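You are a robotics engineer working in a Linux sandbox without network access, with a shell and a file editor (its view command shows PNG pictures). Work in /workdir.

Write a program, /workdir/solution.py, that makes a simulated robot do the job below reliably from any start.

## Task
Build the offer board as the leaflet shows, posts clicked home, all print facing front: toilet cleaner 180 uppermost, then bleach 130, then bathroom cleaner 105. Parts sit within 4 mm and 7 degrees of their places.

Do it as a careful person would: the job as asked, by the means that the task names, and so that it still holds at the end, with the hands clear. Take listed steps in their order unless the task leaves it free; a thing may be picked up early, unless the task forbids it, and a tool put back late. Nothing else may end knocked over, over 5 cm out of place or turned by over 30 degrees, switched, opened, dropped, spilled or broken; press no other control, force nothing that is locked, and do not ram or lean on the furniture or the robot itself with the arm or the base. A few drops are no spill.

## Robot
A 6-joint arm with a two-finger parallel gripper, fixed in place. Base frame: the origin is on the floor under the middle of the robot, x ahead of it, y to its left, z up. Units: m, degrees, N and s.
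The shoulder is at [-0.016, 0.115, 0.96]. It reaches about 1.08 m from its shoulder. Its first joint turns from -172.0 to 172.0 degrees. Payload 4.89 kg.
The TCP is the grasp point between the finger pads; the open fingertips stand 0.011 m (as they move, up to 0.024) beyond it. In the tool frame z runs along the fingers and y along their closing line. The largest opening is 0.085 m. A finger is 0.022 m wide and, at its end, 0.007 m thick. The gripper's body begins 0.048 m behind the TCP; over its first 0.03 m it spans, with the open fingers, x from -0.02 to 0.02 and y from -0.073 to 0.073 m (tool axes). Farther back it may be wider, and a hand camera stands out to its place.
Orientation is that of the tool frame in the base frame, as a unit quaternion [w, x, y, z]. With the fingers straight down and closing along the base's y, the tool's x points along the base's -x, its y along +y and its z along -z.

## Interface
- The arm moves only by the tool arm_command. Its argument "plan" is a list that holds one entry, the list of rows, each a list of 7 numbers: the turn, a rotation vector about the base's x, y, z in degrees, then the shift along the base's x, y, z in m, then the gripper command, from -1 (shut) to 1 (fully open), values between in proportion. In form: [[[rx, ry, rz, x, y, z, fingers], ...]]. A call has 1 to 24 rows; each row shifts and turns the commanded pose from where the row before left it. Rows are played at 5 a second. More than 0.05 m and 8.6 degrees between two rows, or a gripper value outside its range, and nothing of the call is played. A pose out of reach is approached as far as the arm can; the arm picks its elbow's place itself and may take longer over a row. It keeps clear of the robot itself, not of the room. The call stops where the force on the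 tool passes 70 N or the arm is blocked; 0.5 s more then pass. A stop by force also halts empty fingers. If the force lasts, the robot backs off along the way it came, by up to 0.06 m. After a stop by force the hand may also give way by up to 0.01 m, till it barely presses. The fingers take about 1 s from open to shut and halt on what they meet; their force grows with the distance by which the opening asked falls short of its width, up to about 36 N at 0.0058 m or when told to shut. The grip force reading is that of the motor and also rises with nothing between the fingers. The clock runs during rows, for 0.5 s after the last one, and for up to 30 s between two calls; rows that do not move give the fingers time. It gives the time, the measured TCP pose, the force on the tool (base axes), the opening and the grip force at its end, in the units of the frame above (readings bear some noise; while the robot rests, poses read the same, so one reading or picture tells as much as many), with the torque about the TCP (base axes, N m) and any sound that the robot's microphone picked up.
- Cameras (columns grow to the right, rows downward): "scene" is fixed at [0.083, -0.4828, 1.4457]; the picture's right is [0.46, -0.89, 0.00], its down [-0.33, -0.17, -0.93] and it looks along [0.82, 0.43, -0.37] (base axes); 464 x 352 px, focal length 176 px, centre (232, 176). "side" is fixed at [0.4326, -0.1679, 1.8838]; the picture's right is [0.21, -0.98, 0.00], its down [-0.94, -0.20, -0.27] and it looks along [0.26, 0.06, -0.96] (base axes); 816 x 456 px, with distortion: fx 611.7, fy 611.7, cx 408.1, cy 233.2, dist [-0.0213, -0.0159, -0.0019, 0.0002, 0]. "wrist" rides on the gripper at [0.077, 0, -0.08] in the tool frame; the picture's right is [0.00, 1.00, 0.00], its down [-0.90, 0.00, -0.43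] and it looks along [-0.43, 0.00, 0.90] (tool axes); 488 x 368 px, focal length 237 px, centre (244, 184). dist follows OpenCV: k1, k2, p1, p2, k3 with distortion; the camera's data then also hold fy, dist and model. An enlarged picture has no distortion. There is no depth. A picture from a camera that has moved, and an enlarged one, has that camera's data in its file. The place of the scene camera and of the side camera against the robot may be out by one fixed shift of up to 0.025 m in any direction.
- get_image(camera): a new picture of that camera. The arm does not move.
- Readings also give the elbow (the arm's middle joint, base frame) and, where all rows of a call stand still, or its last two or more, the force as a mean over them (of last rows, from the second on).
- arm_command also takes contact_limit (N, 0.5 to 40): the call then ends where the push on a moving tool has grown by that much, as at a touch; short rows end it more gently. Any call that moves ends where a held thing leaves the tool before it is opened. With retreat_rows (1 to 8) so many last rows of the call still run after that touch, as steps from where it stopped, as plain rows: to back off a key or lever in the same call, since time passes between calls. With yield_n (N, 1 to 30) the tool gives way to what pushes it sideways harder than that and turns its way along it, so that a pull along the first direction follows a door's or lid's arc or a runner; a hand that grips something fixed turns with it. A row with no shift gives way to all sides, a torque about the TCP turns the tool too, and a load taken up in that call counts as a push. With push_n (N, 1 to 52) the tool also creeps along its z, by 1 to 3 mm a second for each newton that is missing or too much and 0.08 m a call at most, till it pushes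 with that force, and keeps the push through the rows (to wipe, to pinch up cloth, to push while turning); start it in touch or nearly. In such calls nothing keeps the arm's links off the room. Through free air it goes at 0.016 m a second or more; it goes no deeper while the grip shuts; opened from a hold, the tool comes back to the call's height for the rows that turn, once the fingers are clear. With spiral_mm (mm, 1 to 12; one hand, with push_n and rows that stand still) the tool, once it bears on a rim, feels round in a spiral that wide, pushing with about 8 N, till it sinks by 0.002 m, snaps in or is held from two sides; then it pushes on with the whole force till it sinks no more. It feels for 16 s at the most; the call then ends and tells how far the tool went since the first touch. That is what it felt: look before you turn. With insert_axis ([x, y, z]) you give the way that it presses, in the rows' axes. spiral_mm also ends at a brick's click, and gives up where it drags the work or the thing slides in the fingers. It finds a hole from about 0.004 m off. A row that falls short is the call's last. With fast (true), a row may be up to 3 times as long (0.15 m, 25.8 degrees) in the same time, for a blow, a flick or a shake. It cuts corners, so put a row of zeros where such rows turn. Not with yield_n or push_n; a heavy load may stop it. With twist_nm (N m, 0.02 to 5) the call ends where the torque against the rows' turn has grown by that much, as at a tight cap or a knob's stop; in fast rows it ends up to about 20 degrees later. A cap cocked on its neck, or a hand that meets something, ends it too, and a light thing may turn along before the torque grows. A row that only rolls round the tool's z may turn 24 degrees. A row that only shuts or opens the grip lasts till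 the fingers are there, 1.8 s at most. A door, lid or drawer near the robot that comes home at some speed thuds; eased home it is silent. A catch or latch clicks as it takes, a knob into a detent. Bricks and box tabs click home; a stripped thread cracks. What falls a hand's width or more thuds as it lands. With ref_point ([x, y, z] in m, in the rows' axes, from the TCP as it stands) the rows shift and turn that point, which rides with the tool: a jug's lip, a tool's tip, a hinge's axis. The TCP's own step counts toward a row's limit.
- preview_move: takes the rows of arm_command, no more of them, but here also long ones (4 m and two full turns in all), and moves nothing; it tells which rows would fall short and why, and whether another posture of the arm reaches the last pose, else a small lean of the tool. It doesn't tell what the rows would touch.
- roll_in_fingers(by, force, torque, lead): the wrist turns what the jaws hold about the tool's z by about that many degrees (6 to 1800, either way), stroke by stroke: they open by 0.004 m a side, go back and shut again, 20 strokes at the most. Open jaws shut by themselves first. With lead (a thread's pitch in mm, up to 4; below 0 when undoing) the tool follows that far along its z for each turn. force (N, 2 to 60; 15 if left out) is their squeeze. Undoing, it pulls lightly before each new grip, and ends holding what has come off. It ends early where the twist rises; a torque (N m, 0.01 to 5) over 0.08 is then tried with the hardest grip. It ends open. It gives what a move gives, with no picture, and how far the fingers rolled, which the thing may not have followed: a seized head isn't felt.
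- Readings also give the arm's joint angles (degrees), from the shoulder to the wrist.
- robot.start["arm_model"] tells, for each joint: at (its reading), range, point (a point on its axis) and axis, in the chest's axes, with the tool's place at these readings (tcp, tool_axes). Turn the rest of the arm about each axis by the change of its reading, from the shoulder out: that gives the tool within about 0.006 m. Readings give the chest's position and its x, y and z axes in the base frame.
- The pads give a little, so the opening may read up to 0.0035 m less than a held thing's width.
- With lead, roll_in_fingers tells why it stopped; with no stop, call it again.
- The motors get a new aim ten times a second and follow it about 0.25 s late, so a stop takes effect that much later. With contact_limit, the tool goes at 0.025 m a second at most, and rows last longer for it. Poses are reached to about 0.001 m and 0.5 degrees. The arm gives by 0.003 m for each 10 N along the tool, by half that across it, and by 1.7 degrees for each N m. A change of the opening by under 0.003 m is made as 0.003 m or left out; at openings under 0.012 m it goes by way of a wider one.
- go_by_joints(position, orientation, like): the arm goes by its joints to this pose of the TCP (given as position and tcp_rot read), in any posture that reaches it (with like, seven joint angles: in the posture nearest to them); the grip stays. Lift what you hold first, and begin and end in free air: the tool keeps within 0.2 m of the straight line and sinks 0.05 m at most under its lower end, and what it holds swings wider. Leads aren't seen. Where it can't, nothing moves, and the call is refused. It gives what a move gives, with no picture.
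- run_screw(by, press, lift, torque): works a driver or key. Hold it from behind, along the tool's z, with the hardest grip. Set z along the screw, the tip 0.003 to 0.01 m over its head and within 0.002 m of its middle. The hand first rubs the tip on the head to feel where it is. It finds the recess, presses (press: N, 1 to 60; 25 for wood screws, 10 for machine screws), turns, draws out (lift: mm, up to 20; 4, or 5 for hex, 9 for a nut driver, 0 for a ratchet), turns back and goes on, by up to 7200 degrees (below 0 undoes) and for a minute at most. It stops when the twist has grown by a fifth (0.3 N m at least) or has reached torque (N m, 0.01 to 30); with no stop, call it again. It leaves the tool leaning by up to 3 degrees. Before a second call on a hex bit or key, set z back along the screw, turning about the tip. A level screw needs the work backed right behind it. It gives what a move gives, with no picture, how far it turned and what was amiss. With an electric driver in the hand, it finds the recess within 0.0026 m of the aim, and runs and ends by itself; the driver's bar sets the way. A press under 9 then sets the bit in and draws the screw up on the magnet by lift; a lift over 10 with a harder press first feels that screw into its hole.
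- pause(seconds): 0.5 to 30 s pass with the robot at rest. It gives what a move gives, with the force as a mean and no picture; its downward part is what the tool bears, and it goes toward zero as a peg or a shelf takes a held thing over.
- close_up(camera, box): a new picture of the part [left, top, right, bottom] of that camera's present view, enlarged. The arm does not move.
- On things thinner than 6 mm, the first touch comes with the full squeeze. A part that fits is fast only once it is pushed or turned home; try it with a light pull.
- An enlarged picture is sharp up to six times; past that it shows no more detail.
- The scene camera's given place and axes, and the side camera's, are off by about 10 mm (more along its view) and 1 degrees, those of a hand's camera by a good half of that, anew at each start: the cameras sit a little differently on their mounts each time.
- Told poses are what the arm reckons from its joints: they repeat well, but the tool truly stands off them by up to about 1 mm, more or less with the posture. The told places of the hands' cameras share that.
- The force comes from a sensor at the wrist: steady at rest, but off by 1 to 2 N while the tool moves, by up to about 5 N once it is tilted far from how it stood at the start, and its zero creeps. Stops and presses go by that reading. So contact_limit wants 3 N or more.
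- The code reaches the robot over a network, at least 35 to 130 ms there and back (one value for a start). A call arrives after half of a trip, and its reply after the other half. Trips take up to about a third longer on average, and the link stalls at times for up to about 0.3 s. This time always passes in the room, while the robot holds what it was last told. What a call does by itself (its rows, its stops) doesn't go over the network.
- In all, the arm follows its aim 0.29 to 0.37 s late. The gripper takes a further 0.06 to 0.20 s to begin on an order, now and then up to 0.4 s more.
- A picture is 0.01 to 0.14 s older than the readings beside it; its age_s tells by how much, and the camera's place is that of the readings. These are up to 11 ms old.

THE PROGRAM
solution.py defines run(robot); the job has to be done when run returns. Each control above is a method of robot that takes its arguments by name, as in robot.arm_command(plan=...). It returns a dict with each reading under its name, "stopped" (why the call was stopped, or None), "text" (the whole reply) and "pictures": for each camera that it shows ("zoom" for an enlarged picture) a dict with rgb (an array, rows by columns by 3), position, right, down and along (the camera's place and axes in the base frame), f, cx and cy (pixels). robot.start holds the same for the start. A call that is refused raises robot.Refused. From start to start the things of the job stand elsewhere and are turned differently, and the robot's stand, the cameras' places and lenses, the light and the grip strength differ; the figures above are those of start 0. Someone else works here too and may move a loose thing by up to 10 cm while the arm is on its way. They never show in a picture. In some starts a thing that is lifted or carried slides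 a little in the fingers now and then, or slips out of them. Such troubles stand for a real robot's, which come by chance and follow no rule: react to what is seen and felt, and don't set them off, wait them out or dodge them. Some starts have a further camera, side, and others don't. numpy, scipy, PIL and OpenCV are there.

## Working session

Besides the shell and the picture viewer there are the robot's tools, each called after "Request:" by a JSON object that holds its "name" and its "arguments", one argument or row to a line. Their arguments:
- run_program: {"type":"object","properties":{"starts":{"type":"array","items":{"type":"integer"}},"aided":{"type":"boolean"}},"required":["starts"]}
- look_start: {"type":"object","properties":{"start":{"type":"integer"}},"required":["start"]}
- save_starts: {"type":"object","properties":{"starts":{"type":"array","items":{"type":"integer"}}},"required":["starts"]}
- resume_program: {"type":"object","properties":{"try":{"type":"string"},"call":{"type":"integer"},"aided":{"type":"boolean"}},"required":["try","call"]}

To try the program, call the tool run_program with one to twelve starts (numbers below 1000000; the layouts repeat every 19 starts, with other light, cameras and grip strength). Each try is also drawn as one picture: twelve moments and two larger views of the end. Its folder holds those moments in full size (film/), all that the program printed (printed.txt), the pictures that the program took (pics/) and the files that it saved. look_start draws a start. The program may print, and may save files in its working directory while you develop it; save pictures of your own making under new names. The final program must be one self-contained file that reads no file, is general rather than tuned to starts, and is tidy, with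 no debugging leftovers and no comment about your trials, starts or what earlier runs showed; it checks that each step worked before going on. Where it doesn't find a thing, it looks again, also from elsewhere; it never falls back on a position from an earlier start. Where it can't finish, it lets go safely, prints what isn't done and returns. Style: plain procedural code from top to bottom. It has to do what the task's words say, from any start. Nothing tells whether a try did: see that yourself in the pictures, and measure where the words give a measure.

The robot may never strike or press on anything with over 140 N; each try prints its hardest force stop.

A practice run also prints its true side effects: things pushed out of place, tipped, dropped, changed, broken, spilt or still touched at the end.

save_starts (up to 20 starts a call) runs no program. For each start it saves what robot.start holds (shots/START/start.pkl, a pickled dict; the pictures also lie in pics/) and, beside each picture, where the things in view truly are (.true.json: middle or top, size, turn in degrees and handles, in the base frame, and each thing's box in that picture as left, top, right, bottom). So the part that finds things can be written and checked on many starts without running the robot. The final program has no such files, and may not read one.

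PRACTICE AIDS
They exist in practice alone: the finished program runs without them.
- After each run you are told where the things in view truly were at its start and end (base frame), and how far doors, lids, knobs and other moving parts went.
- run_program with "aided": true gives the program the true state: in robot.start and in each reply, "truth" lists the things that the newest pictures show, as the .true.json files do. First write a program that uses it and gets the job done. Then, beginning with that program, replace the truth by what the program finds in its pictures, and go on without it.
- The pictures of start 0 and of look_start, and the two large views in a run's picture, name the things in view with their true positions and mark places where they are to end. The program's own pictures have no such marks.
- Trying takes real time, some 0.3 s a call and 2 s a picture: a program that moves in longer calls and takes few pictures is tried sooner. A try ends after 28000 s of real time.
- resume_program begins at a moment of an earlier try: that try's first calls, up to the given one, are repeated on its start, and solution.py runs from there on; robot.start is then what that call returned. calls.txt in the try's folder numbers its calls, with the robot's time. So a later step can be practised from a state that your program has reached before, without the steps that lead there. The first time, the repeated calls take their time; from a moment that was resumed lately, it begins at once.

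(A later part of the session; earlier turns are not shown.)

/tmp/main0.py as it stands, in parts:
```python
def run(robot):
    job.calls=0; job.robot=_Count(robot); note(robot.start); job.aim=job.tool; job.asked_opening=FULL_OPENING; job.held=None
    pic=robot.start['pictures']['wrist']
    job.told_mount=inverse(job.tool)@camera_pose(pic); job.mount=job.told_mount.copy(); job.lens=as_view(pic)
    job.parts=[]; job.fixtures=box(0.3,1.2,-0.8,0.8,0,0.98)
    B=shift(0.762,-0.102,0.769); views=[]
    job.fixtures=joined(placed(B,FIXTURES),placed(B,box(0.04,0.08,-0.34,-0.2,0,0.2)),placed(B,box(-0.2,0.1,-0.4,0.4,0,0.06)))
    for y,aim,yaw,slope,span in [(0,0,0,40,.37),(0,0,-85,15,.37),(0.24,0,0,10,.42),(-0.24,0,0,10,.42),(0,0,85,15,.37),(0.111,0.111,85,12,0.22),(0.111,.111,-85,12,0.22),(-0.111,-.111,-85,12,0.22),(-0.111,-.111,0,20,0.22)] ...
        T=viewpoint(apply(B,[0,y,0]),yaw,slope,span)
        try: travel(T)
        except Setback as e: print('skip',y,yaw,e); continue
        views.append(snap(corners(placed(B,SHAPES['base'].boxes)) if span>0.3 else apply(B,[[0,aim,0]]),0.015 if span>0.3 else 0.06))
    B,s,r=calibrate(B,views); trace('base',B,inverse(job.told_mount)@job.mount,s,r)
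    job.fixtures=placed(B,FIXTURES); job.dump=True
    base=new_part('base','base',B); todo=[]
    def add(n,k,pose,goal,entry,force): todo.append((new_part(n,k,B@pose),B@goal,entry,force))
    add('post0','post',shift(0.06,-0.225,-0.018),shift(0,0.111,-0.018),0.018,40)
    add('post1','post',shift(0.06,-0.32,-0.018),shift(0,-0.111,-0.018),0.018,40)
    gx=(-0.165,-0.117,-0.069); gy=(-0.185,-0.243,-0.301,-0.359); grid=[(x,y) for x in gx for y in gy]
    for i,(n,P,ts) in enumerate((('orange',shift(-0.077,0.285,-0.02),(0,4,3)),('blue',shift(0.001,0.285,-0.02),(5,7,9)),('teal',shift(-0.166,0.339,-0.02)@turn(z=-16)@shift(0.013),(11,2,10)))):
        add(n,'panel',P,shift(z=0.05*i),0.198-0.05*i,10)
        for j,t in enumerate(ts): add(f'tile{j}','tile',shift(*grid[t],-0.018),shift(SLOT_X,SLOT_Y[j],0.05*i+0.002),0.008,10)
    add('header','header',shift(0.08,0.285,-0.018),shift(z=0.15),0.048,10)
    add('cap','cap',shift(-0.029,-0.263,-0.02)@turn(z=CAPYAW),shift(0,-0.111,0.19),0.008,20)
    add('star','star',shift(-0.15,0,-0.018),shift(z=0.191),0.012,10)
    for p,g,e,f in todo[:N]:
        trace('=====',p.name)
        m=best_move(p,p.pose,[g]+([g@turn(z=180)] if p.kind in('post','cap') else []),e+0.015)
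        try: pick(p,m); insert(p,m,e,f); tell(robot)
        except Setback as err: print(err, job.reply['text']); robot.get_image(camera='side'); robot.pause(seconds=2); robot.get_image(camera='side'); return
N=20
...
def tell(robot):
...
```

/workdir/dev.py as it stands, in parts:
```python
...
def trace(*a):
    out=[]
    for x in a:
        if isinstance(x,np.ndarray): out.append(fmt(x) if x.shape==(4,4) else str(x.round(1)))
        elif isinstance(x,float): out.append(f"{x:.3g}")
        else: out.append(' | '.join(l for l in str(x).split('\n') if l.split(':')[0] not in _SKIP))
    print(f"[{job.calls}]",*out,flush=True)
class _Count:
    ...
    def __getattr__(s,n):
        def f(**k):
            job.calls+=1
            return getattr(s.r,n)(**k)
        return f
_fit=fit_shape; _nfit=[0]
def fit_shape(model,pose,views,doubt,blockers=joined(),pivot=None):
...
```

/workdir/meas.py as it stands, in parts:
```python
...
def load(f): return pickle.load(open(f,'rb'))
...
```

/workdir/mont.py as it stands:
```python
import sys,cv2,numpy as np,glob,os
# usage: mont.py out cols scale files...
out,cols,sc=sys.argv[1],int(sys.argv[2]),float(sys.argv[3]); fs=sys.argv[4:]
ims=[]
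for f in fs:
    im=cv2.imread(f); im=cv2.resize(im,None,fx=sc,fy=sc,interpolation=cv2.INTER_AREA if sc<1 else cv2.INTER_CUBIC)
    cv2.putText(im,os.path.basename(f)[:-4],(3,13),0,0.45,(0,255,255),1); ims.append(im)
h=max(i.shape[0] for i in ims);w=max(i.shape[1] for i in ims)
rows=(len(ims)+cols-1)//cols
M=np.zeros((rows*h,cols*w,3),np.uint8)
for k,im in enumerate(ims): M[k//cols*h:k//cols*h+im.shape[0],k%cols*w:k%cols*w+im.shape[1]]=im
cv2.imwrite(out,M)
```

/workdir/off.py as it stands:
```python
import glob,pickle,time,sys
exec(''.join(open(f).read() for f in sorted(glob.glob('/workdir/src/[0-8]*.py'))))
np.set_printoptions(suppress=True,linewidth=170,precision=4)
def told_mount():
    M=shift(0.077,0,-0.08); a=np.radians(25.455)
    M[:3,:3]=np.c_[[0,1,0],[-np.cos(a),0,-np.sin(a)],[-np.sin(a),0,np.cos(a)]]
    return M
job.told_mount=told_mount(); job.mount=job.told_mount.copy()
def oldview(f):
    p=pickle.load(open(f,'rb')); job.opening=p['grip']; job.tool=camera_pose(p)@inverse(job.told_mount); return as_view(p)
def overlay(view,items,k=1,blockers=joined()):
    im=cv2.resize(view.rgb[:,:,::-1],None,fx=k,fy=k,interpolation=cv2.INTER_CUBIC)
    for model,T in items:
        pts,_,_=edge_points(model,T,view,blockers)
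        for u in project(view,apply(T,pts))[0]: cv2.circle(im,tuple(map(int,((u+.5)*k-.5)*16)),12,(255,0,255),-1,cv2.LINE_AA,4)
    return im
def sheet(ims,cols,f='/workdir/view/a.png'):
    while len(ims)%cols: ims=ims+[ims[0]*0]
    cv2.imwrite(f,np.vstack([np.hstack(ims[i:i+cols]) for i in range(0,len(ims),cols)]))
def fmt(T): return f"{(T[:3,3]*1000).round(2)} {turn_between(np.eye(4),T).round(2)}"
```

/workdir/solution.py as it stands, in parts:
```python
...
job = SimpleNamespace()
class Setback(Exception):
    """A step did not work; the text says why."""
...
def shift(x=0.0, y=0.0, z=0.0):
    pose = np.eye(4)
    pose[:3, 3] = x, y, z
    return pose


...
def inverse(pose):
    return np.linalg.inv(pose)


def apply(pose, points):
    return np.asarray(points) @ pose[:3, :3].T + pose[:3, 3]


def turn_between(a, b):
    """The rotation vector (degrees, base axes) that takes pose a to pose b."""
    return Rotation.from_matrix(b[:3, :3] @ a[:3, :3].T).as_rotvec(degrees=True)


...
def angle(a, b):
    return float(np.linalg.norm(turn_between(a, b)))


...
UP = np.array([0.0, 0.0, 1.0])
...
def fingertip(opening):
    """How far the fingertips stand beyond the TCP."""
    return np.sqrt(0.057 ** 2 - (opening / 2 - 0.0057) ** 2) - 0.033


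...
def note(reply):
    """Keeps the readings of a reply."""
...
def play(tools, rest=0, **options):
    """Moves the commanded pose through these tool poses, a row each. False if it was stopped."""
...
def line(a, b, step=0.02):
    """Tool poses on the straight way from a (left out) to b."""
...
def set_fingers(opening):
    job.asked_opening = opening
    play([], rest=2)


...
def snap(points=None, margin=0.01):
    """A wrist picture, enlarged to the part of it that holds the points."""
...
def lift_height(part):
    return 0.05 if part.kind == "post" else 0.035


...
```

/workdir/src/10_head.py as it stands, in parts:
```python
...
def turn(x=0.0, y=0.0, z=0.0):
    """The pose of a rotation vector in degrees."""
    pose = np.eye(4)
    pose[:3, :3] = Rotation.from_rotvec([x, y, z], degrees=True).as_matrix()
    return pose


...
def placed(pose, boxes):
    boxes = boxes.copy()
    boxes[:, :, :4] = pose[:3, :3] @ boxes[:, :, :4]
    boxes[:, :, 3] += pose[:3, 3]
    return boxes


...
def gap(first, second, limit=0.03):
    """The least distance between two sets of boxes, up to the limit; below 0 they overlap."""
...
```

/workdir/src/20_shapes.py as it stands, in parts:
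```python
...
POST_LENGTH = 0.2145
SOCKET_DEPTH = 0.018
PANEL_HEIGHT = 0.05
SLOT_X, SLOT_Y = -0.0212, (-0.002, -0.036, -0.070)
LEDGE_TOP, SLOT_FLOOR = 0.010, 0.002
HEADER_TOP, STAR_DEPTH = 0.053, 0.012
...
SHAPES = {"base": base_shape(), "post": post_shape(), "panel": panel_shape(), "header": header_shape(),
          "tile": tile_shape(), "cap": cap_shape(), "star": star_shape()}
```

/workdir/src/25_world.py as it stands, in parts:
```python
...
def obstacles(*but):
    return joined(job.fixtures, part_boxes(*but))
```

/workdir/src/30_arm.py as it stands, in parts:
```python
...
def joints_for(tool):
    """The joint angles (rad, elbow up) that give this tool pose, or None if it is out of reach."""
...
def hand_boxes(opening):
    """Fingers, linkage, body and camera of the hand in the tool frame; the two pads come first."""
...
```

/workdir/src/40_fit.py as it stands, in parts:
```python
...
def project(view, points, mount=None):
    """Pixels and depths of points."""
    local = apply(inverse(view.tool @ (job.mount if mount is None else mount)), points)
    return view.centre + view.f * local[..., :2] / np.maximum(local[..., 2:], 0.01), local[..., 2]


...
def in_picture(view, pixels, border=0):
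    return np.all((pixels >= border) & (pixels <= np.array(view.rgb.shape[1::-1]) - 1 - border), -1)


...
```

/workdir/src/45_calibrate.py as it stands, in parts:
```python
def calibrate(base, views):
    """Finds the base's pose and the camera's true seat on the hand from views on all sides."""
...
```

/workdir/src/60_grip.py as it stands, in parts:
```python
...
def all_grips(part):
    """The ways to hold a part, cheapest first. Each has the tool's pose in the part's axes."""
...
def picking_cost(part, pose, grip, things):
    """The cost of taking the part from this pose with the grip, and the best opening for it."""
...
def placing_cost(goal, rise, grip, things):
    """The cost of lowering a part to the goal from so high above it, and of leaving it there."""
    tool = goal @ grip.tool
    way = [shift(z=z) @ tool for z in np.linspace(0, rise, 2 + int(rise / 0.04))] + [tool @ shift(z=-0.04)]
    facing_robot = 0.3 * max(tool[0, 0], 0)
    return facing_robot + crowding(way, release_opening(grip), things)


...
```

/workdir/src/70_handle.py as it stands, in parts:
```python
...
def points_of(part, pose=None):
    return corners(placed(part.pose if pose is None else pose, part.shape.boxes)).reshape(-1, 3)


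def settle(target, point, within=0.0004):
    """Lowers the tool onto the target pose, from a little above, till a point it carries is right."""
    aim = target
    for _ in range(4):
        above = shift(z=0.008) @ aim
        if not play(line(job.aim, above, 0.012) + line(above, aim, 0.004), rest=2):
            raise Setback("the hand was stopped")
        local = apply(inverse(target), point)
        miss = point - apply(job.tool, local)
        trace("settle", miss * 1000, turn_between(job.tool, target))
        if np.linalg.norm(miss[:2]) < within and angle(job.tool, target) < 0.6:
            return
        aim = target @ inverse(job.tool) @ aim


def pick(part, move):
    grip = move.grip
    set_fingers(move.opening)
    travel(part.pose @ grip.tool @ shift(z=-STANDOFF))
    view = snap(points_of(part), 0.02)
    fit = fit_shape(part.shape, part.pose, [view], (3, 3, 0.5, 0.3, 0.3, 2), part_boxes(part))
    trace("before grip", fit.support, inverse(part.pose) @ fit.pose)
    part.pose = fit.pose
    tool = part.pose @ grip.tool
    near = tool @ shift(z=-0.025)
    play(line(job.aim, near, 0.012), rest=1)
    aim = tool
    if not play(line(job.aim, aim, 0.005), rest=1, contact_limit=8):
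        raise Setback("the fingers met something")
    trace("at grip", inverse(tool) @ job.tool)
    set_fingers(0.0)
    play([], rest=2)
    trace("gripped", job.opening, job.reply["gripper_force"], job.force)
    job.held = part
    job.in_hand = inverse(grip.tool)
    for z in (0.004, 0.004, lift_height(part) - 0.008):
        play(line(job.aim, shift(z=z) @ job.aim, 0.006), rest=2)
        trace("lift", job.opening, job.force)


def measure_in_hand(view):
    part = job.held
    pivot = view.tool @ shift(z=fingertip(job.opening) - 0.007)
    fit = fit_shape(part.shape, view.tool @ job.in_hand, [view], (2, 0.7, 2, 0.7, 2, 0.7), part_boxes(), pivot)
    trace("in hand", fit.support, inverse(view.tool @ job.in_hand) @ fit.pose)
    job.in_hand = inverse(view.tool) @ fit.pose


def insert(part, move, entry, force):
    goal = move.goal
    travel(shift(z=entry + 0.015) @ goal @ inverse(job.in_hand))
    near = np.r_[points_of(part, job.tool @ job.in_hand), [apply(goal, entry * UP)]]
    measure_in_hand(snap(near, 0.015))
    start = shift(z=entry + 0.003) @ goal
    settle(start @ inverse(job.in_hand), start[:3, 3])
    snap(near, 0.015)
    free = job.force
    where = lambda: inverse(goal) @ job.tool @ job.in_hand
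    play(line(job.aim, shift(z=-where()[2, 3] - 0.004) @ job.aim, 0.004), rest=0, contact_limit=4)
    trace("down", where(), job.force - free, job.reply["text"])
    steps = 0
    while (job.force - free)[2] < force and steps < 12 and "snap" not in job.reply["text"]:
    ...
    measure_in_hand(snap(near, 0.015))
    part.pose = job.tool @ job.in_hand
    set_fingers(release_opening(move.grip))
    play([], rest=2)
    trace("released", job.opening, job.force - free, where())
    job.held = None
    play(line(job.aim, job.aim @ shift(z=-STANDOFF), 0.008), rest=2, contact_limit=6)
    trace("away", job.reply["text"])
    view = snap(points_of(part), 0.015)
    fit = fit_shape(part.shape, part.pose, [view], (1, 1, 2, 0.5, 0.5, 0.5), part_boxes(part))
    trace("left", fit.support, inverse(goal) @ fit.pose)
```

```bash
cd /workdir; python3 - <<'E'
s=open('src/70_handle.py').read()
a=s.index('def settle('); b=s.index('def pick(')
s=s[:a]+'''def settle(target, point):
    """Lowers the tool onto the target pose, from a little above, till a point that it carries is right."""
    local = apply(inverse(target), point)
    if angle(job.tool, target) > 0.45:
        aim = target @ inverse(job.tool) @ job.aim
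    else:
        aim = shift(*(point - apply(job.tool, local))) @ job.aim
    for _ in range(4):
        above = shift(z=0.006) @ aim
        if not play(line(job.aim, above, 0.012) + line(above, aim, 0.003), rest=1):
            raise Setback("the hand was stopped")
        miss = point - apply(job.tool, local)
        trace("settle", miss * 1000, turn_between(job.tool, target))
        if np.linalg.norm(miss[:2]) < 0.0005:
            return
        aim = shift(*0.8 * miss) @ aim


'''+s[b:]
s=s.replace('''    job.in_hand = inverse(grip.tool)
    for z in (0.004, 0.004, lift_height(part) - 0.008):
''','''    job.in_hand = shift(*(inverse(job.tool) @ tool)[:3, 3] * (1, 0, 1)) @ inverse(grip.tool)
    for z in (lift_height(part),):
''')
s=s.replace("    snap(near, 0.015)\n    free","    free")
s=s.replace("    measure_in_hand(snap(near, 0.015))\n    part.pose","    part.pose")
s=s.replace('''    view = snap(points_of(part), 0.015)
    fit = fit_shape(part.shape, part.pose, [view], (1, 1, 2,''','''    if part.kind == "post":
        set_fingers(0.0)
        play([], rest=2)
        top = shift(z=POST_LENGTH + 0.003 + fingertip(0)) @ part.pose @ shift() 
        top[:3, :3] = job.aim[:3, :3]
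        top[:3, 3] = apply(part.pose, POST_LENGTH * UP) + 0.003 * UP - top[:3, 2] * fingertip(0)
        play(line(job.aim, top, 0.008), rest=2)
        free = job.force
        play(line(job.aim, shift(z=-0.008) @ job.aim, 0.004), contact_limit=4)
        trace("touch", inverse(top) @ job.tool, job.force - free, job.reply["text"])
        for _ in range(10):
            play([shift(z=-0.0025) @ job.aim], rest=2)
            trace("push", inverse(top) @ job.tool, job.force - free, job.opening, job.reply["text"])
            if "snap" in job.reply["text"] or (job.force - free)[2] > 50:
                break
        play(line(job.aim, shift(z=0.035) @ top, 0.008), rest=2)
        part.pose = goal
    view = snap(points_of(part), 0.015)
    fit = fit_shape(part.shape, part.pose, [view], (1, 1, 2,''')
open('src/70_handle.py','w').write(s)
s=open('src/20_shapes.py').read()
s=s.replace("SOCKET_DEPTH = 0.018","SOCKET_DEPTH = 0.014").replace("LEDGE_TOP, SLOT_FLOOR = 0.010, 0.002","LEDGE_TOP, SLOT_FLOOR = 0.010, 0.003")
open('src/20_shapes.py','w').write(s)
s=open('/tmp/main0.py').read()
s=s.replace("-0.018),0.018,40)","-0.014),0.014,5)").replace("shift(z=0.05*i),0.198-0.05*i","shift(z=0.05*i+0.002),0.2-0.05*i").replace("0.05*i+0.002),0.008","0.05*i+0.005),0.007").replace("shift(z=0.15),0.048","shift(z=0.152),0.05").replace("-0.111,0.19),0.008","-0.111,0.193),0.008").replace("shift(z=0.191)","shift(z=0.193)")
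s=s.replace("    for p,g,e,f in todo[:N]:\n","    job.todo=todo\n    build_all(robot)\ndef build_all(robot):\n    while job.todo:\n        checkpoint(); p,g,e,f=job.todo.pop(0)\n")
s=s.replace("; tell(robot)\n","\n")
s=s.replace("N=20\n","""    checkpoint(); tell(robot); print(_T)
""")
s=s.replace("def run(robot):\n","def run(robot):\n    if resumed(robot): return build_all(robot)\n")
open('/tmp/main0.py','w').write(s)
s=open('dev.py').read()
s=s.replace("""            return getattr(s.r,n)(**k)
""","""            t=_tm.time()
            try: return getattr(s.r,n)(**k)
            finally: _T[n]=round(_T.get(n,0)+_tm.time()-t,1); _T['#'+n]=_T.get('#'+n,0)+1; _T['all']=round(_tm.time()-_t0)
""")
s+='''_T={}; _t0=_tm.time(); RESUME=None
def checkpoint():
    d={k:v for k,v in vars(job).items() if k not in ('robot','reply')}
    _pk.dump(d,open(f'ck{job.calls:03d}.pkl','wb'))
def resumed(robot):
    if not RESUME or robot.start['t']==0: return False
    vars(job).update(_pk.load(open('/workdir/runs/'+RESUME,'rb'))); job.robot=_Count(robot)
    if 'tcp_rot' in robot.start: note(robot.start)
    for p in job.parts: p.shape=SHAPES[p.kind]
    return True
'''
open('dev.py','w').write(s)
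E
cat src/*.py dev.py /tmp/main0.py > solution.py; python3 -m py_compile solution.py
```

```text
(no output)
```

Request:
{"name": "run_program", "arguments": {
  "starts": [0],
  "aided": true
}}

```text
start 0: the program crashed; ended at 313 s after 164 calls; force stops 0; side effects: none; picture: runs/015_start0/film.png
truly, at the start (base frame, m): orange offer panel middle [0.672, 0.183, 0.774], turned -90.0 degrees; figure one tile middle [0.645, -0.345, 0.771], turned -90.0 degrees; figure zero tile middle [0.693, -0.403, 0.771], turned -90.0 degrees; figure five tile middle [0.597, -0.461, 0.771], turned -90.0 degrees; blue offer panel middle [0.75, 0.183, 0.774], turned -90.0 degrees; figure one tile middle [0.597, -0.287, 0.771], turned -90.0 degrees; figure three tile middle [0.645, -0.461, 0.771], turned -90.0 degrees; figure zero tile middle [0.693, -0.345, 0.771], turned -90.0 degrees; teal offer panel middle [0.596, 0.237, 0.774], turned -106.0 degrees; figure one tile middle [0.693, -0.461, 0.771], turned -90.0 degrees; figure eight tile middle [0.597, -0.403, 0.771], turned -90.0 degrees; figure zero tile middle [0.645, -0.287, 0.771], turned -90.0 degrees; yellow header panel middle [0.842, 0.183, 0.777], turned -90.0 degrees; post cap middle [0.85, 0.029, 0.757], turned -41.0 degrees; post cap middle [0.733, -0.365, 0.757], turned -144.0 degrees; red star middle [0.612, -0.102, 0.788], turned -90.0 degrees
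truly, at the end (base frame, m): orange offer panel middle [0.749, -0.103, 0.797], turned -90.0 degrees; figure one tile middle [0.645, -0.345, 0.771], turned -90.0 degrees; figure zero tile middle [0.693, -0.403, 0.771], turned -90.0 degrees; figure five tile middle [0.597, -0.461, 0.771], turned -90.0 degrees; blue offer panel middle [0.75, 0.183, 0.774], turned -90.0 degrees; figure one tile middle [0.739, -0.105, 0.794], turned -90.0 degrees; figure three tile middle [0.645, -0.461, 0.771], turned -90.0 degrees; figure zero tile middle [0.693, -0.345, 0.771], turned -90.0 degrees; teal offer panel middle [0.597, 0.237, 0.774], turned -106.0 degrees; figure one tile middle [0.693, -0.461, 0.771], turned -90.0 degrees; figure eight tile middle [0.597, -0.403, 0.771], turned -90.0 degrees; figure zero tile middle [0.741, -0.139, 0.794], turned -90.0 degrees; yellow header panel middle [0.842, 0.183, 0.777], turned -90.0 degrees; post cap middle [0.85, 0.029, 0.757], turned -41.0 degrees; post cap middle [0.733, -0.365, 0.757], turned -144.0 degrees; red star middle [0.612, -0.102, 0.788], turned -90.0 degrees
0.7  0.2  0.3] [ 0.2  0.2 -0. ]
[127] settle [ 0.6 -0.3 -0.1] [ 0.2  0.2 -0. ]
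[128] settle [-0.5  0.1  0.2] [ 0.2  0.2 -0. ]
[129] settle [ 0.1  0.3 -0.2] [ 0.2  0.2 -0. ]
[130] down [ 0.1 -0.5 -0.8][-0.2 -0.2  0. ] [-0.5  0.2  1.2] stopped in row 4: the force on the tool changed by as much as was asked; the commanded pose now lies on the row's line, as far along as the tool got
[131] press [ 0.  -0.4 -0.8][-0.3 -0.2  0. ] [-0.6 -0.1  4.9] 
[132] press [ 0.4 -0.5 -0.9][-0.3 -0.3  0. ] [-1.6  0.8  9.2] 
[133] press [ 0.6 -0.5 -1. ][-0.6 -0.4 -0.1] [-1.6 -0.2 13. ] 
[134] relaxed [ 0.   0.5 -0.9][-0.2 -0.2  0. ] [ 0.2 -0.2  1.3]
[136] released 0.01 [-0.5 -0.1 -0. ] [-0.1 -0.2 -1.2][-0.2 -0.2  0. ]
[137] away 
[138] left 0.427 [ 0.7 -0.3 -2.1][-0.1  0.3  0.1]
[138] ===== tile1
[142] before grip 0.665 [ 0.1  1.2 -0.2][ 0.1  0.2 -0.6]
[144] at grip [ 0.3  0.3 -0. ][-0.4 -0.2  0.1]
[146] gripped 0.0048 32.6 [-2.7 -0.  -0.7]
[147] lift 0.0048 [-0.5  0.6 -1.4]
[150] in hand 0.613 [ 0.3  1.  -0.7][ 1.3 -0.1 -0.6]
[151] settle [-0.1  0.   0. ] [-0.5  0.1  0.2]
[152] down [-0.2  0.5  6.4][ 0.5 -0.1 -0.2] [-0.5  0.1 -0.2] stopped in row 3: the force on the tool changed by as much as was asked; the commanded pose now lies on the row's line, as far along as the tool got
[153] press [-0.2  0.5  5.3][ 0.5 -0.1 -0.2] [-0.4  0.5  0.5] 
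[154] press [-0.   0.6  3.2][ 0.5 -0.1 -0.2] [-0.1  1.2  0.1] 
[155] press [-0.1  0.5  1.2][ 0.4  0.  -0.2] [-0.5  0.6  0.1] 
[156] press [ 0.5  0.5 -0.3][ 0.7  0.  -0.2] [-0.8  2.7  1.4] 
[157] press [ 0.6  0.4 -0.3][ 0.5 -0.1 -0.2] [-1.2  1.8  4.3] 
[158] press [ 0.8  0.5 -0.4][ 0.5 -0.2 -0.2] [-1.7  2.4  9.4] 
[159] press [ 0.9  0.3 -0.4][ 0.3 -0.4 -0.2] [-1.7  3.3 12.1] 
[160] relaxed [ 0.2  0.4 -0.2][ 0.2 -0.1 -0.2] [0.4 2.8 0.6]
[162] released 0.01 [-0.4  0.3 -0. ] [ 0.1 -0.  -0.2][ 0.2 -0.1 -0.2]
[163] away 
[164] left 0.706 [0.3 0.2 0.4][ 0.5 -0.3 -0.1]
[164] ===== tile2
Traceback (most recent call last):
  File "solution.py", line 871, in run
    build_all(robot)
    ~~~~~~~~~^^^^^^^
  File "solution.py", line 877, in build_all
    try: pick(p,m); insert(p,m,e,f)
         ~~~~^^^^^
  File "solution.py", line 722, in pick
    grip = move.grip
           ^^^^^^^^^
AttributeError: 'NoneType' object has no attribute 'grip'
```

```bash
cd /workdir; cat > log.sh <<'E'
#!/bin/bash
grep -v "^\[.*\] lift\|truth ('figure.*0.771\|^\[.*\] away $" runs/$1*/printed.txt | sed 's/stopped in row \([0-9]*\): the force on the tool changed.*/STOP\1/; s/  */ /g' | cut -c1-170
E
chmod +x log.sh; ./log.sh 015 | grep -v "settle\|relaxed\|released\|at grip\|before grip"
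```

```text
[21] base [ 761.9 -102.4 770.6][-0. 0.1 -0.1] [4.4 7.3 0.7][-0.3 -0.4 0.2] 0.661 0.204
[21] ===== post0
[28] gripped 0.0241 36.1 [-0.2 -0.3 0.5]
[31] in hand 0.445 [-1.1 0.2 -1.6][ 0.1 0.2 -0.1]
[34] down [-0.4 -0.3 17.2][-0.2 0.2 0.3] [-0.3 -0.3 -0.6] STOP1
[35] press [ 0.1 -0.2 17.1][-0.2 0.2 0.3] [-0.7 -0.4 3.3] 
[36] press [ 1. -0.3 17.1][-0.2 -0.1 0.3] [-0.9 0.2 7.4] 
[44] touch [-0.9 -0.1 5.8][ 0.1 0.2 -0.1] [-0.7 0.5 -0. ] 
[45] push [-1. -0.1 8.1][ 0.1 0.2 -0.1] [-0.2 -0. 0.1] 0 
[46] push [-1. -0.3 11.1][ 0.1 0.2 -0.1] [-0.6 0. 0.1] 0 
[47] push [-0.9 -0.3 13.1][ 0.1 0.2 -0.1] [-0.7 -0. -0.3] 0 
[48] push [-1. -0.2 15.4][ 0.1 0.2 -0.1] [-0.3 -0.2 -0. ] 0 
[49] push [-0.9 -0.2 18. ][ 0.1 0.2 -0.1] [ 0. -0.5 -0.1] 0 
[50] push [-0.8 -0.1 19.8][ 0.1 0.2 -0.1] [-0.2 -0.7 0.5] 0 
[51] push [-0.9 -0.1 19.9][ 0.1 0.1 -0.1] [-0.4 -0.7 5.4] 0 
[52] push [-1.3 -0.2 19.9][ 0.1 0.1 -0.1] [-0.5 -0.7 11. ] 0 
[53] push [-1.8 -0.5 20.3][ 0.1 0.1 -0.1] [-0.7 -0.7 15.2] 0 
[54] push [-1.4 -0.3 20.4][ 0.1 -0. -0.1] [-0.7 -0.7 18.9] 0 
[56] left 0.773 [-0.6 -0.2 0.3][0.1 0.2 0. ]
[56] ===== post1
[64] gripped 0.0241 35.7 [-0. -0.2 0.7]
[67] in hand 0.793 [-0.2 -0.9 0.4][-0.2 0.2 -0.2]
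[69] down [-0.4 -0.6 1.6][-0.1 0. 0. ] [ 0.7 -0.2 1.4] STOP6
[70] press [-0.4 -0.2 1.5][0. 0. 0.] [0.4 0.1 4.3] 
[71] press [-0.3 -0.3 1.5][0. 0. 0.] [0. 0.2 8. ] 
[79] touch [-0.3 0.2 1.8][-0.3 -0.1 0.4] [-0.6 -0.1 0.8] STOP2
[80] push [-0.4 0.1 1.9][-0.1 -0.1 0.4] [-0.6 -0.2 5.4] 0 
[81] push [-0.5 -0.1 2. ][-0.1 -0.1 0.4] [-0.7 -0.1 9.3] 0 
[82] push [-0.6 -0.4 2.1][-0. -0.3 0.4] [-0.9 -0.1 13. ] 0 
[83] push [-0.7 -0.6 2.2][ 0.1 -0.3 0.4] [-1.1 -0.1 18.4] 0 
[84] push [-0.6 -0.3 2.3][ 0.1 -0.3 0.4] [-1.3 -0.2 22.3] 0 
[85] push [-0.4 0.1 3.2][ 0.1 -0.3 0.4] [-1.8 0.2 27. ] 0 heard: snap
[87] left 0.756 [ 0.1 -0.3 -0.7][-0. 0.1 0.6]
[87] ===== orange
[95] gripped 0.004 32.3 [-0.3 -0.5 0.7]
[98] in hand 0.597 [ 0.1 0.7 -1.6][ 1.1 -0.1 0.1]
[103] down [-0. -0.1 5. ][-0.2 0.2 -0. ] [-0.3 0.3 -0.2] STOP4
[104] press [ 0.2 -0.5 4.1][-0.5 0.3 -0.2] [-0.6 0.7 1.7] 
[105] press [ 0.3 -0.5 3.3][-0.5 0.2 -0.2] [-0.8 1.2 4.9] 
[106] press [ 0.4 -0.5 3.2][-0.3 0.2 -0.2] [-1.2 1.1 8.8] 
[107] press [ 0.4 -0.5 3.2][-0.3 -0.2 -0.2] [-0.2 -0. 10.9] 
[112] left 0.577 [-0.3 0.9 0.4][ 0.3 -0.3 -0.1]
[112] ===== tile0
[121] gripped 0.0048 32.9 [-1.7 -1.2 0.5]
[125] in hand 0.537 [-0.1 -1. -1.5][-0.9 0.3 -0.8]
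[130] down [ 0.1 -0.5 -0.8][-0.2 -0.2 0. ] [-0.5 0.2 1.2] STOP4
[131] press [ 0. -0.4 -0.8][-0.3 -0.2 0. ] [-0.6 -0.1 4.9] 
[132] press [ 0.4 -0.5 -0.9][-0.3 -0.3 0. ] [-1.6 0.8 9.2] 
[133] press [ 0.6 -0.5 -1. ][-0.6 -0.4 -0.1] [-1.6 -0.2 13. ] 
[138] left 0.427 [ 0.7 -0.3 -2.1][-0.1 0.3 0.1]
[138] ===== tile1
[146] gripped 0.0048 32.6 [-2.7 -0. -0.7]
[150] in hand 0.613 [ 0.3 1. -0.7][ 1.3 -0.1 -0.6]
[152] down [-0.2 0.5 6.4][ 0.5 -0.1 -0.2] [-0.5 0.1 -0.2] STOP3
[153] press [-0.2 0.5 5.3][ 0.5 -0.1 -0.2] [-0.4 0.5 0.5] 
[154] press [-0. 0.6 3.2][ 0.5 -0.1 -0.2] [-0.1 1.2 0.1] 
[155] press [-0.1 0.5 1.2][ 0.4 0. -0.2] [-0.5 0.6 0.1] 
[156] press [ 0.5 0.5 -0.3][ 0.7 0. -0.2] [-0.8 2.7 1.4] 
[157] press [ 0.6 0.4 -0.3][ 0.5 -0.1 -0.2] [-1.2 1.8 4.3] 
[158] press [ 0.8 0.5 -0.4][ 0.5 -0.2 -0.2] [-1.7 2.4 9.4] 
[159] press [ 0.9 0.3 -0.4][ 0.3 -0.4 -0.2] [-1.7 3.3 12.1] 
[164] left 0.706 [0.3 0.2 0.4][ 0.5 -0.3 -0.1]
[164] ===== tile2
Traceback (most recent call last):
 File "solution.py", line 871, in run
 build_all(robot)
 ~~~~~~~~~^^^^^^^
 File "solution.py", line 877, in build_all
 try: pick(p,m); insert(p,m,e,f)
 ~~~~^^^^^
 File "solution.py", line 722, in pick
 grip = move.grip
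 ^^^^^^^^^
AttributeError: 'NoneType' object has no attribute 'grip'
```

```bash
cd /workdir/runs/015_start0; python3 ../../mont.py ../../view/a.png 3 0.7 fit031* fit067* fit125* fit138* fit150* fit112*; cd /workdir; cat > /tmp/s.py <<'E'
exec(open('/workdir/off.py').read())
vars(job).update(pickle.load(open('runs/015_start0/ck164.pkl','rb')))
p,g,e,f=job.todo[0]; things=obstacles(p)
for grip in all_grips(p):
    if grip.width>0.01 or grip.cost>1: continue
    T=g@grip.tool; h=hand_boxes(0.009)
    print(T[:3,0].round(2),T[:3,2].round(2),picking_cost(p,p.pose,grip,things),placing_cost(g,e+.015,grip,things),[round(gap(placed(T,h[i:i+1]),things)*1000) for i in range(len(h))],np.degrees(joints_for(T)).round() if joints_for(T) is not None else None)
E
python3 /tmp/s.py | sed 's/np.float64//g'
```

```text
[ 0.  1. -0.] [-0. -0. -1.] (0, 0.028) inf [10, 7, 13, 1, 18, 10, 18, 14, 9, 9, -8, 8, -3, 23, -7, 30, 30] [-25.  39.  86. 125.  90.  65.]
[-0. -1.  0.] [-0. -0. -1.] (0, 0.028) inf [7, 10, 1, 13, 10, 18, 14, 18, 9, 9, -8, 8, -3, 29, 30, 9, 3] [ -25.   39.   86.  125.   90. -115.]
[ 0.    1.   -0.09] [-0.   -0.09 -1.  ] (0, 0.028) inf [9, 7, 12, 1, 18, 9, 20, 13, 13, 15, -2, 17, 6, 27, -7, 30, 30] [-23.  39.  87. 128.  95.  67.]
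[0.   1.   0.09] [-0.    0.09 -1.  ] (0, 0.028) inf [10, 7, 13, 1, 18, 8, 18, 13, 2, -2, -8, -6, -17, 19, -7, 30, 30] [-27.  39.  84. 122.  86.  63.]
[-0.   -1.   -0.09] [-0.    0.09 -1.  ] (0, 0.028) inf [7, 10, 1, 13, 8, 18, 13, 18, 2, -2, -8, -6, -17, 23, 30, 17, 3] [ -27.   39.   84.  122.   86. -117.]
[-0.   -1.    0.09] [-0.   -0.09 -1.  ] (0, 0.028) inf [7, 9, 1, 12, 9, 18, 13, 20, 13, 15, -2, 17, 6, 30, 30, -4, 3] [ -23.   39.   87.  128.   95. -113.]
[ 0.    0.98 -0.17] [-0.   -0.17 -0.98] (0, 0.028) inf [9, 7, 12, 1, 18, 7, 23, 12, 18, 21, 8, 27, 16, 30, -7, 30, 30] [-22.  39.  88. 130.  99.  68.]
[0.   0.98 0.17] [-0.    0.17 -0.98] (0, 0.028) inf [9, 7, 13, 1, 18, 4, 18, 9, -4, -12, -8, -21, -19, 17, -7, 30, 30] [-28.  40.  83. 118.  81.  61.]
[-0.   -0.98 -0.17] [-0.    0.17 -0.98] (0, 0.028) inf [7, 9, 1, 13, 4, 18, 9, 18, -4, -12, -8, -21, -19, 21, 30, 25, 3] [ -28.   40.   83.  118.   81. -119.]
[-0.   -0.98  0.17] [-0.   -0.17 -0.98] (0, 0.028) inf [7, 9, 1, 12, 7, 18, 12, 23, 18, 21, 8, 27, 16, 30, 30, -6, 3] [ -22.   39.   88.  130.   99. -112.]
[ 0.    0.97 -0.26] [-0.   -0.26 -0.97] (0, 0.028) inf [8, 7, 11, 1, 16, 5, 21, 10, 22, 28, 18, 30, 25, 30, -7, 30, 30] [-20.  39.  89. 133. 104.  69.]
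[0.   0.97 0.26] [-0.    0.26 -0.97] (0, 0.028) inf [9, 7, 14, 1, 18, 0, 18, 5, -10, -23, -8, -27, -19, 15, 1, 30, 17] [-30.  41.  81. 115.  77.  59.]
[-0.   -0.97 -0.26] [-0.    0.26 -0.97] (0, 0.028) inf [7, 9, 1, 14, 0, 18, 5, 18, -10, -23, -8, -27, -19, 17, 19, 30, 9] [ -30.   41.   81.  115.   77. -121.]
[-0.   -0.97  0.26] [-0.   -0.26 -0.97] (0, 0.028) inf [7, 8, 1, 11, 5, 16, 10, 21, 22, 28, 18, 30, 25, 30, 30, -6, 3] [ -20.   39.   89.  133.  104. -111.]
[ 0.    0.94 -0.34] [-0.   -0.34 -0.94] (0, 0.028) inf [6, 6, 9, 1, 14, 3, 19, 8, 21, 30, 27, 30, 30, 30, 1, 23, 30] [-18.  39.  90. 136. 109.  71.]
[0.   0.94 0.34] [-0.    0.34 -0.94] (0, 0.028) inf [9, 7, 14, 1, 18, -4, 18, 1, -16, -33, -8, -27, -19, 15, 8, 30, 3] [-32.  42.  80. 111.  73.  57.]
[-0.   -0.94 -0.34] [-0.    0.34 -0.94] (0, 0.028) inf [7, 9, 1, 14, -4, 18, 1, 18, -16, -33, -8, -27, -19, 15, 5, 30, 19] [ -32.   42.   80.  111.   73. -123.]
[-0.   -0.94  0.34] [-0.   -0.34 -0.94] (0, 0.028) inf [6, 6, 1, 9, 3, 14, 8, 19, 21, 30, 27, 30, 30, 30, 30, -6, 7] [ -18.   39.   90.  136.  109. -109.]
[ 0.    0.91 -0.42] [-0.   -0.42 -0.91] (0, 0.028) inf [5, 5, 8, 1, 11, 1, 17, 6, 17, 30, 30, 30, 30, 30, 11, 14, 30] [-17.  40.  90. 138. 114.  72.]
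[0.   0.91 0.42] [-0.    0.42 -0.91] (0, 0.028) inf [8, 6, 14, 1, 18, -7, 18, -3, -22, -42, -8, -27, -19, 26, 14, 24, 3] [-33.  43.  78. 107.  69.  55.]
[-0.   -0.91 -0.42] [-0.    0.42 -0.91] (0, 0.028) inf [6, 8, 1, 14, -7, 18, -3, 18, -22, -42, -8, -27, -19, 16, -7, 30, 28] [ -33.   43.   78.  107.   69. -125.]
[-0.   -0.91  0.42] [-0.   -0.42 -0.91] (0, 0.028) inf [5, 5, 1, 8, 1, 11, 6, 17, 17, 30, 30, 30, 30, 30, 30, -6, 19] [ -17.   40.   90.  138.  114. -108.]
[ 0.    0.87 -0.5 ] [-0.   -0.5  -0.87] (0, 0.028) inf [4, 3, 7, 1, 9, -2, 15, 4, 14, 30, 26, 30, 30, 30, 21, 7, 29] [-15.  41.  91. 140. 119.  73.]
[0.   0.87 0.5 ] [-0.    0.5  -0.87] (0, 0.028) inf [8, 4, 14, 1, 18, -8, 18, -6, -27, -36, -8, -19, -19, 30, 20, 10, 3] [-34.  45.  76. 102.  66.  52.]
[-0.   -0.87 -0.5 ] [-0.    0.5  -0.87] (0, 0.028) inf [4, 8, 1, 14, -8, 18, -6, 18, -27, -36, -8, -19, -19, 19, -7, 30, 30] [ -34.   45.   76.  102.   66. -128.]
[-0.   -0.87  0.5 ] [-0.   -0.5  -0.87] (0, 0.028) inf [3, 4, 1, 7, -2, 9, 4, 15, 14, 30, 26, 30, 30, 24, 30, -6, 30] [ -15.   41.   91.  140.  119. -107.]
[-0.    0.71 -0.71] [-0.   -0.71 -0.71] (9.8879238130678e-15, 0.028) inf [3, 2, 3, 1, 3, -3, 7, -4, 2, 16, -8, 1, -7, 23, 30, -6, 7] [-10.  45.  92. 147. 134.  75.]
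[0.   0.71 0.71] [-0.    0.71 -0.71] (0, 0.028) inf [8, 2, 16, 0, 18, -8, 18, -14, -33, -18, -7, 6, -1, 30, 30, -6, 3] [-38.  50.  68.  87.  56.  43.]
[-0.   -0.71 -0.71] [-0.    0.71 -0.71] (0, 0.028) inf [2, 8, 0, 16, -8, 18, -14, 18, -33, -18, -7, 6, -1, 30, -7, 27, 30] [ -38.   50.   68.   87.   56. -137.]
[ 0.   -0.71  0.71] [-0.   -0.71 -0.71] (9.8879238130678e-15, 0.028) inf [2, 3, 1, 3, -3, 3, -4, 7, 2, 16, -8, 1, -7, 3, 3, 25, 30] [ -10.   45.   92.  147.  134. -105.]
[-0.    0.5  -0.87] [-0.   -0.87 -0.5 ] (inf, 0.01) inf [3, 2, 3, 1, 3, -3, 3, -12, -11, -2, -8, -27, -19, 3, 30, -19, 3] [ -7.  51.  91. 154. 149.  76.]
[0.   0.5  0.87] [ 0.    0.87 -0.5 ] (inf, 0.01) inf [9, 2, 15, -3, 18, -8, 18, -19, -21, -3, 18, 27, 22, 30, 29, -6, 22] [-40.  58.  59.  69.  48.  31.]
[-0.   -0.5  -0.87] [ 0.    0.87 -0.5 ] (inf, 0.01) inf [2, 9, -3, 15, -8, 18, -19, 18, -21, -3, 18, 27, 22, 30, -3, 8, 30] [ -40.   58.   59.   69.   48. -149.]
[ 0.   -0.5   0.87] [-0.   -0.87 -0.5 ] (inf, 0.01) inf [2, 3, 1, 3, -3, 3, -12, 3, -11, -2, -8, -27, -19, 3, -1, 30, 30] [  -7.   51.   91.  154.  149. -104.]
```

View /workdir/view/a.png

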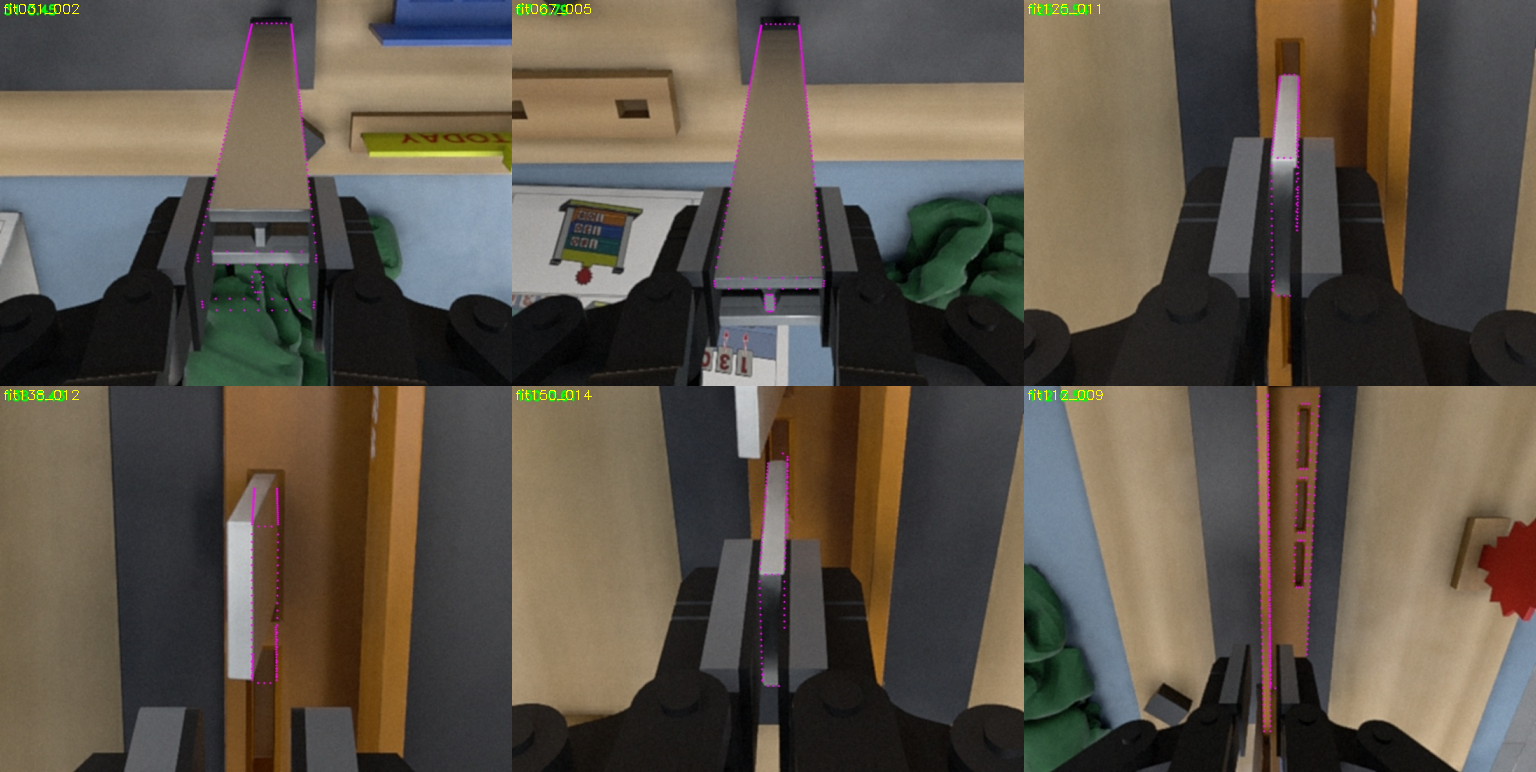

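```bash
cd /workdir; cat >> off.py <<'E'
import json
def truth(s):
    out={}
    for f in glob.glob(f'/workdir/shots/{s%19}/pics/*.true.json'):
        for t in json.load(open(f))['things']: out[(t['name'],tuple(t['centre']))]=t
    return list(out.values())
def load8(s):
    d=pickle.load(open(f'/workdir/runs/008_start{s}/data.pkl','rb'))
    for v in d['V'].values(): v.image=np.sqrt(v.rgb.astype(np.float32)*255); v.tool=v.tool@d['told']@inverse(job.told_mount)
    job.mount=job.told_mount.copy()
    B,su,r=calibrate(d['B'],[d['V'][k] for k in 'cal0 cal1 cal2 cal3 s0 s2'.split()])
    return d['V'],B
E
cat > /tmp/s.py <<'E'
exec(open('/workdir/off.py').read())
rows={}
for s in (19,23,27,28,30,31,34,35):
    V,B=load8(s)
    def col(v,P):
        u,d=project(v,np.array(P)); u=u[in_picture(v,u,1)].round().astype(int)
        return np.median(v.rgb[u[:,1],u[:,0]].astype(float),0) if len(u) else None
    for vn in ('over','s0','s1','s2','s3','s4','s5'):
        v=V[vn]; g=np.mgrid[-.19:.11:.01,-.4:.4:.01].reshape(2,-1).T
        wood=col(v,apply(B,np.c_[g,np.full(len(g),-.02)]))
        def add(n,P):
            c=col(v,P)
            if c is None: return
            l=np.log((c+4)/(wood+4)); rows.setdefault(n,[]).append([l[0]-l[1],l[2]-l[1],l.mean()])
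        rows.setdefault('wood(abs)',[]).append(np.log([wood[0]/wood[1],wood[2]/wood[1],wood.mean()/128]))
        add('base',apply(B,[[0,y,0] for y in (-.05,0,.05)]))
        add('table',apply(B,[[-.22,y,-.029] for y in (-.1,0,.1,-.3)]))
        add('tiletop',apply(B,[[x,y,.022] for x in (-.165,-.117) for y in (-.185,-.243,-.301)])) if vn=='s2' else 0
        add('tileface',apply(B,[[x-.002,y+.011,.01] for x in (-.165,-.117) for y in (-.185,-.243,-.301)])) if vn=='s3' else 0
        add('posttop',apply(B,[[.06+x,y,.1965] for x in (-.0065,.0065) for y in (-.225,-.32)])) if vn=='over' else 0
        add('postside',apply(B,[[.052,y,z] for z in (.03,.05) for y in (-.225,-.32)])) if vn in('over','s2','s3') else 0
        add('star',apply(B,[[-.152,0,.045],[-.152,0,.01]])) if vn in('over','s4') else 0
        for t in truth(s):
            if t['tilt']>3 or not any(k in t['name'] for k in ('panel','cap')): continue
            T=shift(*t['centre'])@turn(z=t['yaw']+90)@shift(z=0.0015)
            if 'cap' in t['name']: add('cap',apply(T,[[0,0,.008]]))
            elif 'header' in t['name']: add('yellow',apply(T,[[0,y,.008] for y in (-.1,.1,0.098,-0.098)])) if vn in ('s5','over') else 0
            elif vn in('s0','s5','over'): add(t['name'][:6]+vn,apply(T,[[0,y,-.016] for y in (0,.02,.04,.06,-.02)]))
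for n,r in rows.items():
    r=np.array(r); print(n.ljust(11),len(r),'rg',np.percentile(r[:,0],[0,15,50,85,100]).round(2),'bg',np.percentile(r[:,1],[0,15,50,85,100]).round(2),'L',np.percentile(r[:,2],[0,15,50,85,100]).round(2))
E
python3 /tmp/s.py
```

```text
wood(abs)   56 rg [-0.04  0.16  0.18  0.22  0.44] bg [-0.35 -0.34 -0.29 -0.24  0.01] L [-0.5  -0.27 -0.11 -0.01  0.12]
base        52 rg [-0.29 -0.19 -0.17 -0.15 -0.11] bg [0.06 0.24 0.28 0.32 0.36] L [-0.77 -0.65 -0.5  -0.32  0.15]
table       44 rg [-0.32 -0.3  -0.29 -0.28 -0.27] bg [0.32 0.34 0.36 0.38 0.4 ] L [-0.07  0.03  0.08  0.18  0.34]
posttop     8 rg [-0.2  -0.2  -0.19 -0.18 -0.18] bg [0.23 0.26 0.27 0.29 0.29] L [-0.43 -0.27  0.    0.08  0.12]
postside    24 rg [-0.03 -0.01  0.    0.02  0.02] bg [-0.08 -0.06 -0.04 -0.    0.04] L [-0.23 -0.21 -0.17 -0.14 -0.05]
star        16 rg [0.54 0.93 1.14 1.26 1.35] bg [-0.24 -0.18 -0.13 -0.03  0.  ] L [-1.4  -1.31 -1.19 -1.08 -0.74]
orangeover  8 rg [0.15 0.23 0.28 0.35 0.36] bg [-1.42 -1.27 -1.01 -0.45 -0.31] L [-1.3  -0.86 -0.63 -0.37  0.03]
blue oover  8 rg [-0.82 -0.66 -0.45 -0.34 -0.32] bg [0.68 0.72 0.78 0.82 0.85] L [-0.85 -0.83 -0.7  -0.56 -0.43]
teal oover  6 rg [-1.72 -1.46 -1.16 -0.75 -0.75] bg [0.28 0.29 0.31 0.33 0.33] L [-1.32 -0.97 -0.79 -0.42  0.05]
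yellow      13 rg [-0.29 -0.2  -0.18 -0.14  0.02] bg [-3.09 -2.28 -1.46 -0.35 -0.23] L [-0.99 -0.85 -0.27  0.14  0.24]
cap         56 rg [-0.31 -0.19 -0.17 -0.16 -0.13] bg [0.08 0.27 0.29 0.33 0.38] L [-1.15 -0.84 -0.64 -0.4  -0.22]
oranges0    8 rg [0.15 0.16 0.2  0.23 0.25] bg [-0.33 -0.27 -0.23 -0.18 -0.15] L [-0.47 -0.33 -0.26 -0.18 -0.09]
blue os0    8 rg [-0.46 -0.4  -0.35 -0.3  -0.23] bg [0.48 0.6  0.64 0.7  0.79] L [-0.6  -0.37 -0.29 -0.1   0.21]
teal os0    5 rg [-0.81 -0.67 -0.57 -0.48 -0.46] bg [0.26 0.26 0.27 0.28 0.28] L [-0.58 -0.52 -0.45 -0.35 -0.25]
tiletop     8 rg [-0.18 -0.17 -0.16 -0.16 -0.15] bg [0.21 0.23 0.24 0.25 0.27] L [0.51 0.53 0.55 0.59 0.62]
tileface    8 rg [-0.14 -0.13 -0.12 -0.12 -0.12] bg [0.19 0.19 0.19 0.22 0.22] L [-0.23 -0.16 -0.07 -0.04  0.06]
oranges5    8 rg [0.13 0.25 0.27 0.39 0.53] bg [-1.37 -1.35 -1.22 -0.94 -0.64] L [-0.98 -0.93 -0.59 -0.31 -0.11]
blue os5    8 rg [-0.89 -0.82 -0.51 -0.35 -0.07] bg [0.58 0.63 0.67 0.86 0.87] L [-0.83 -0.68 -0.62 -0.55 -0.21]
teal os5    6 rg [-1.67 -1.39 -1.06 -0.73 -0.39] bg [0.07 0.11 0.18 0.28 0.36] L [-0.99 -0.85 -0.64 -0.41 -0.32]
```

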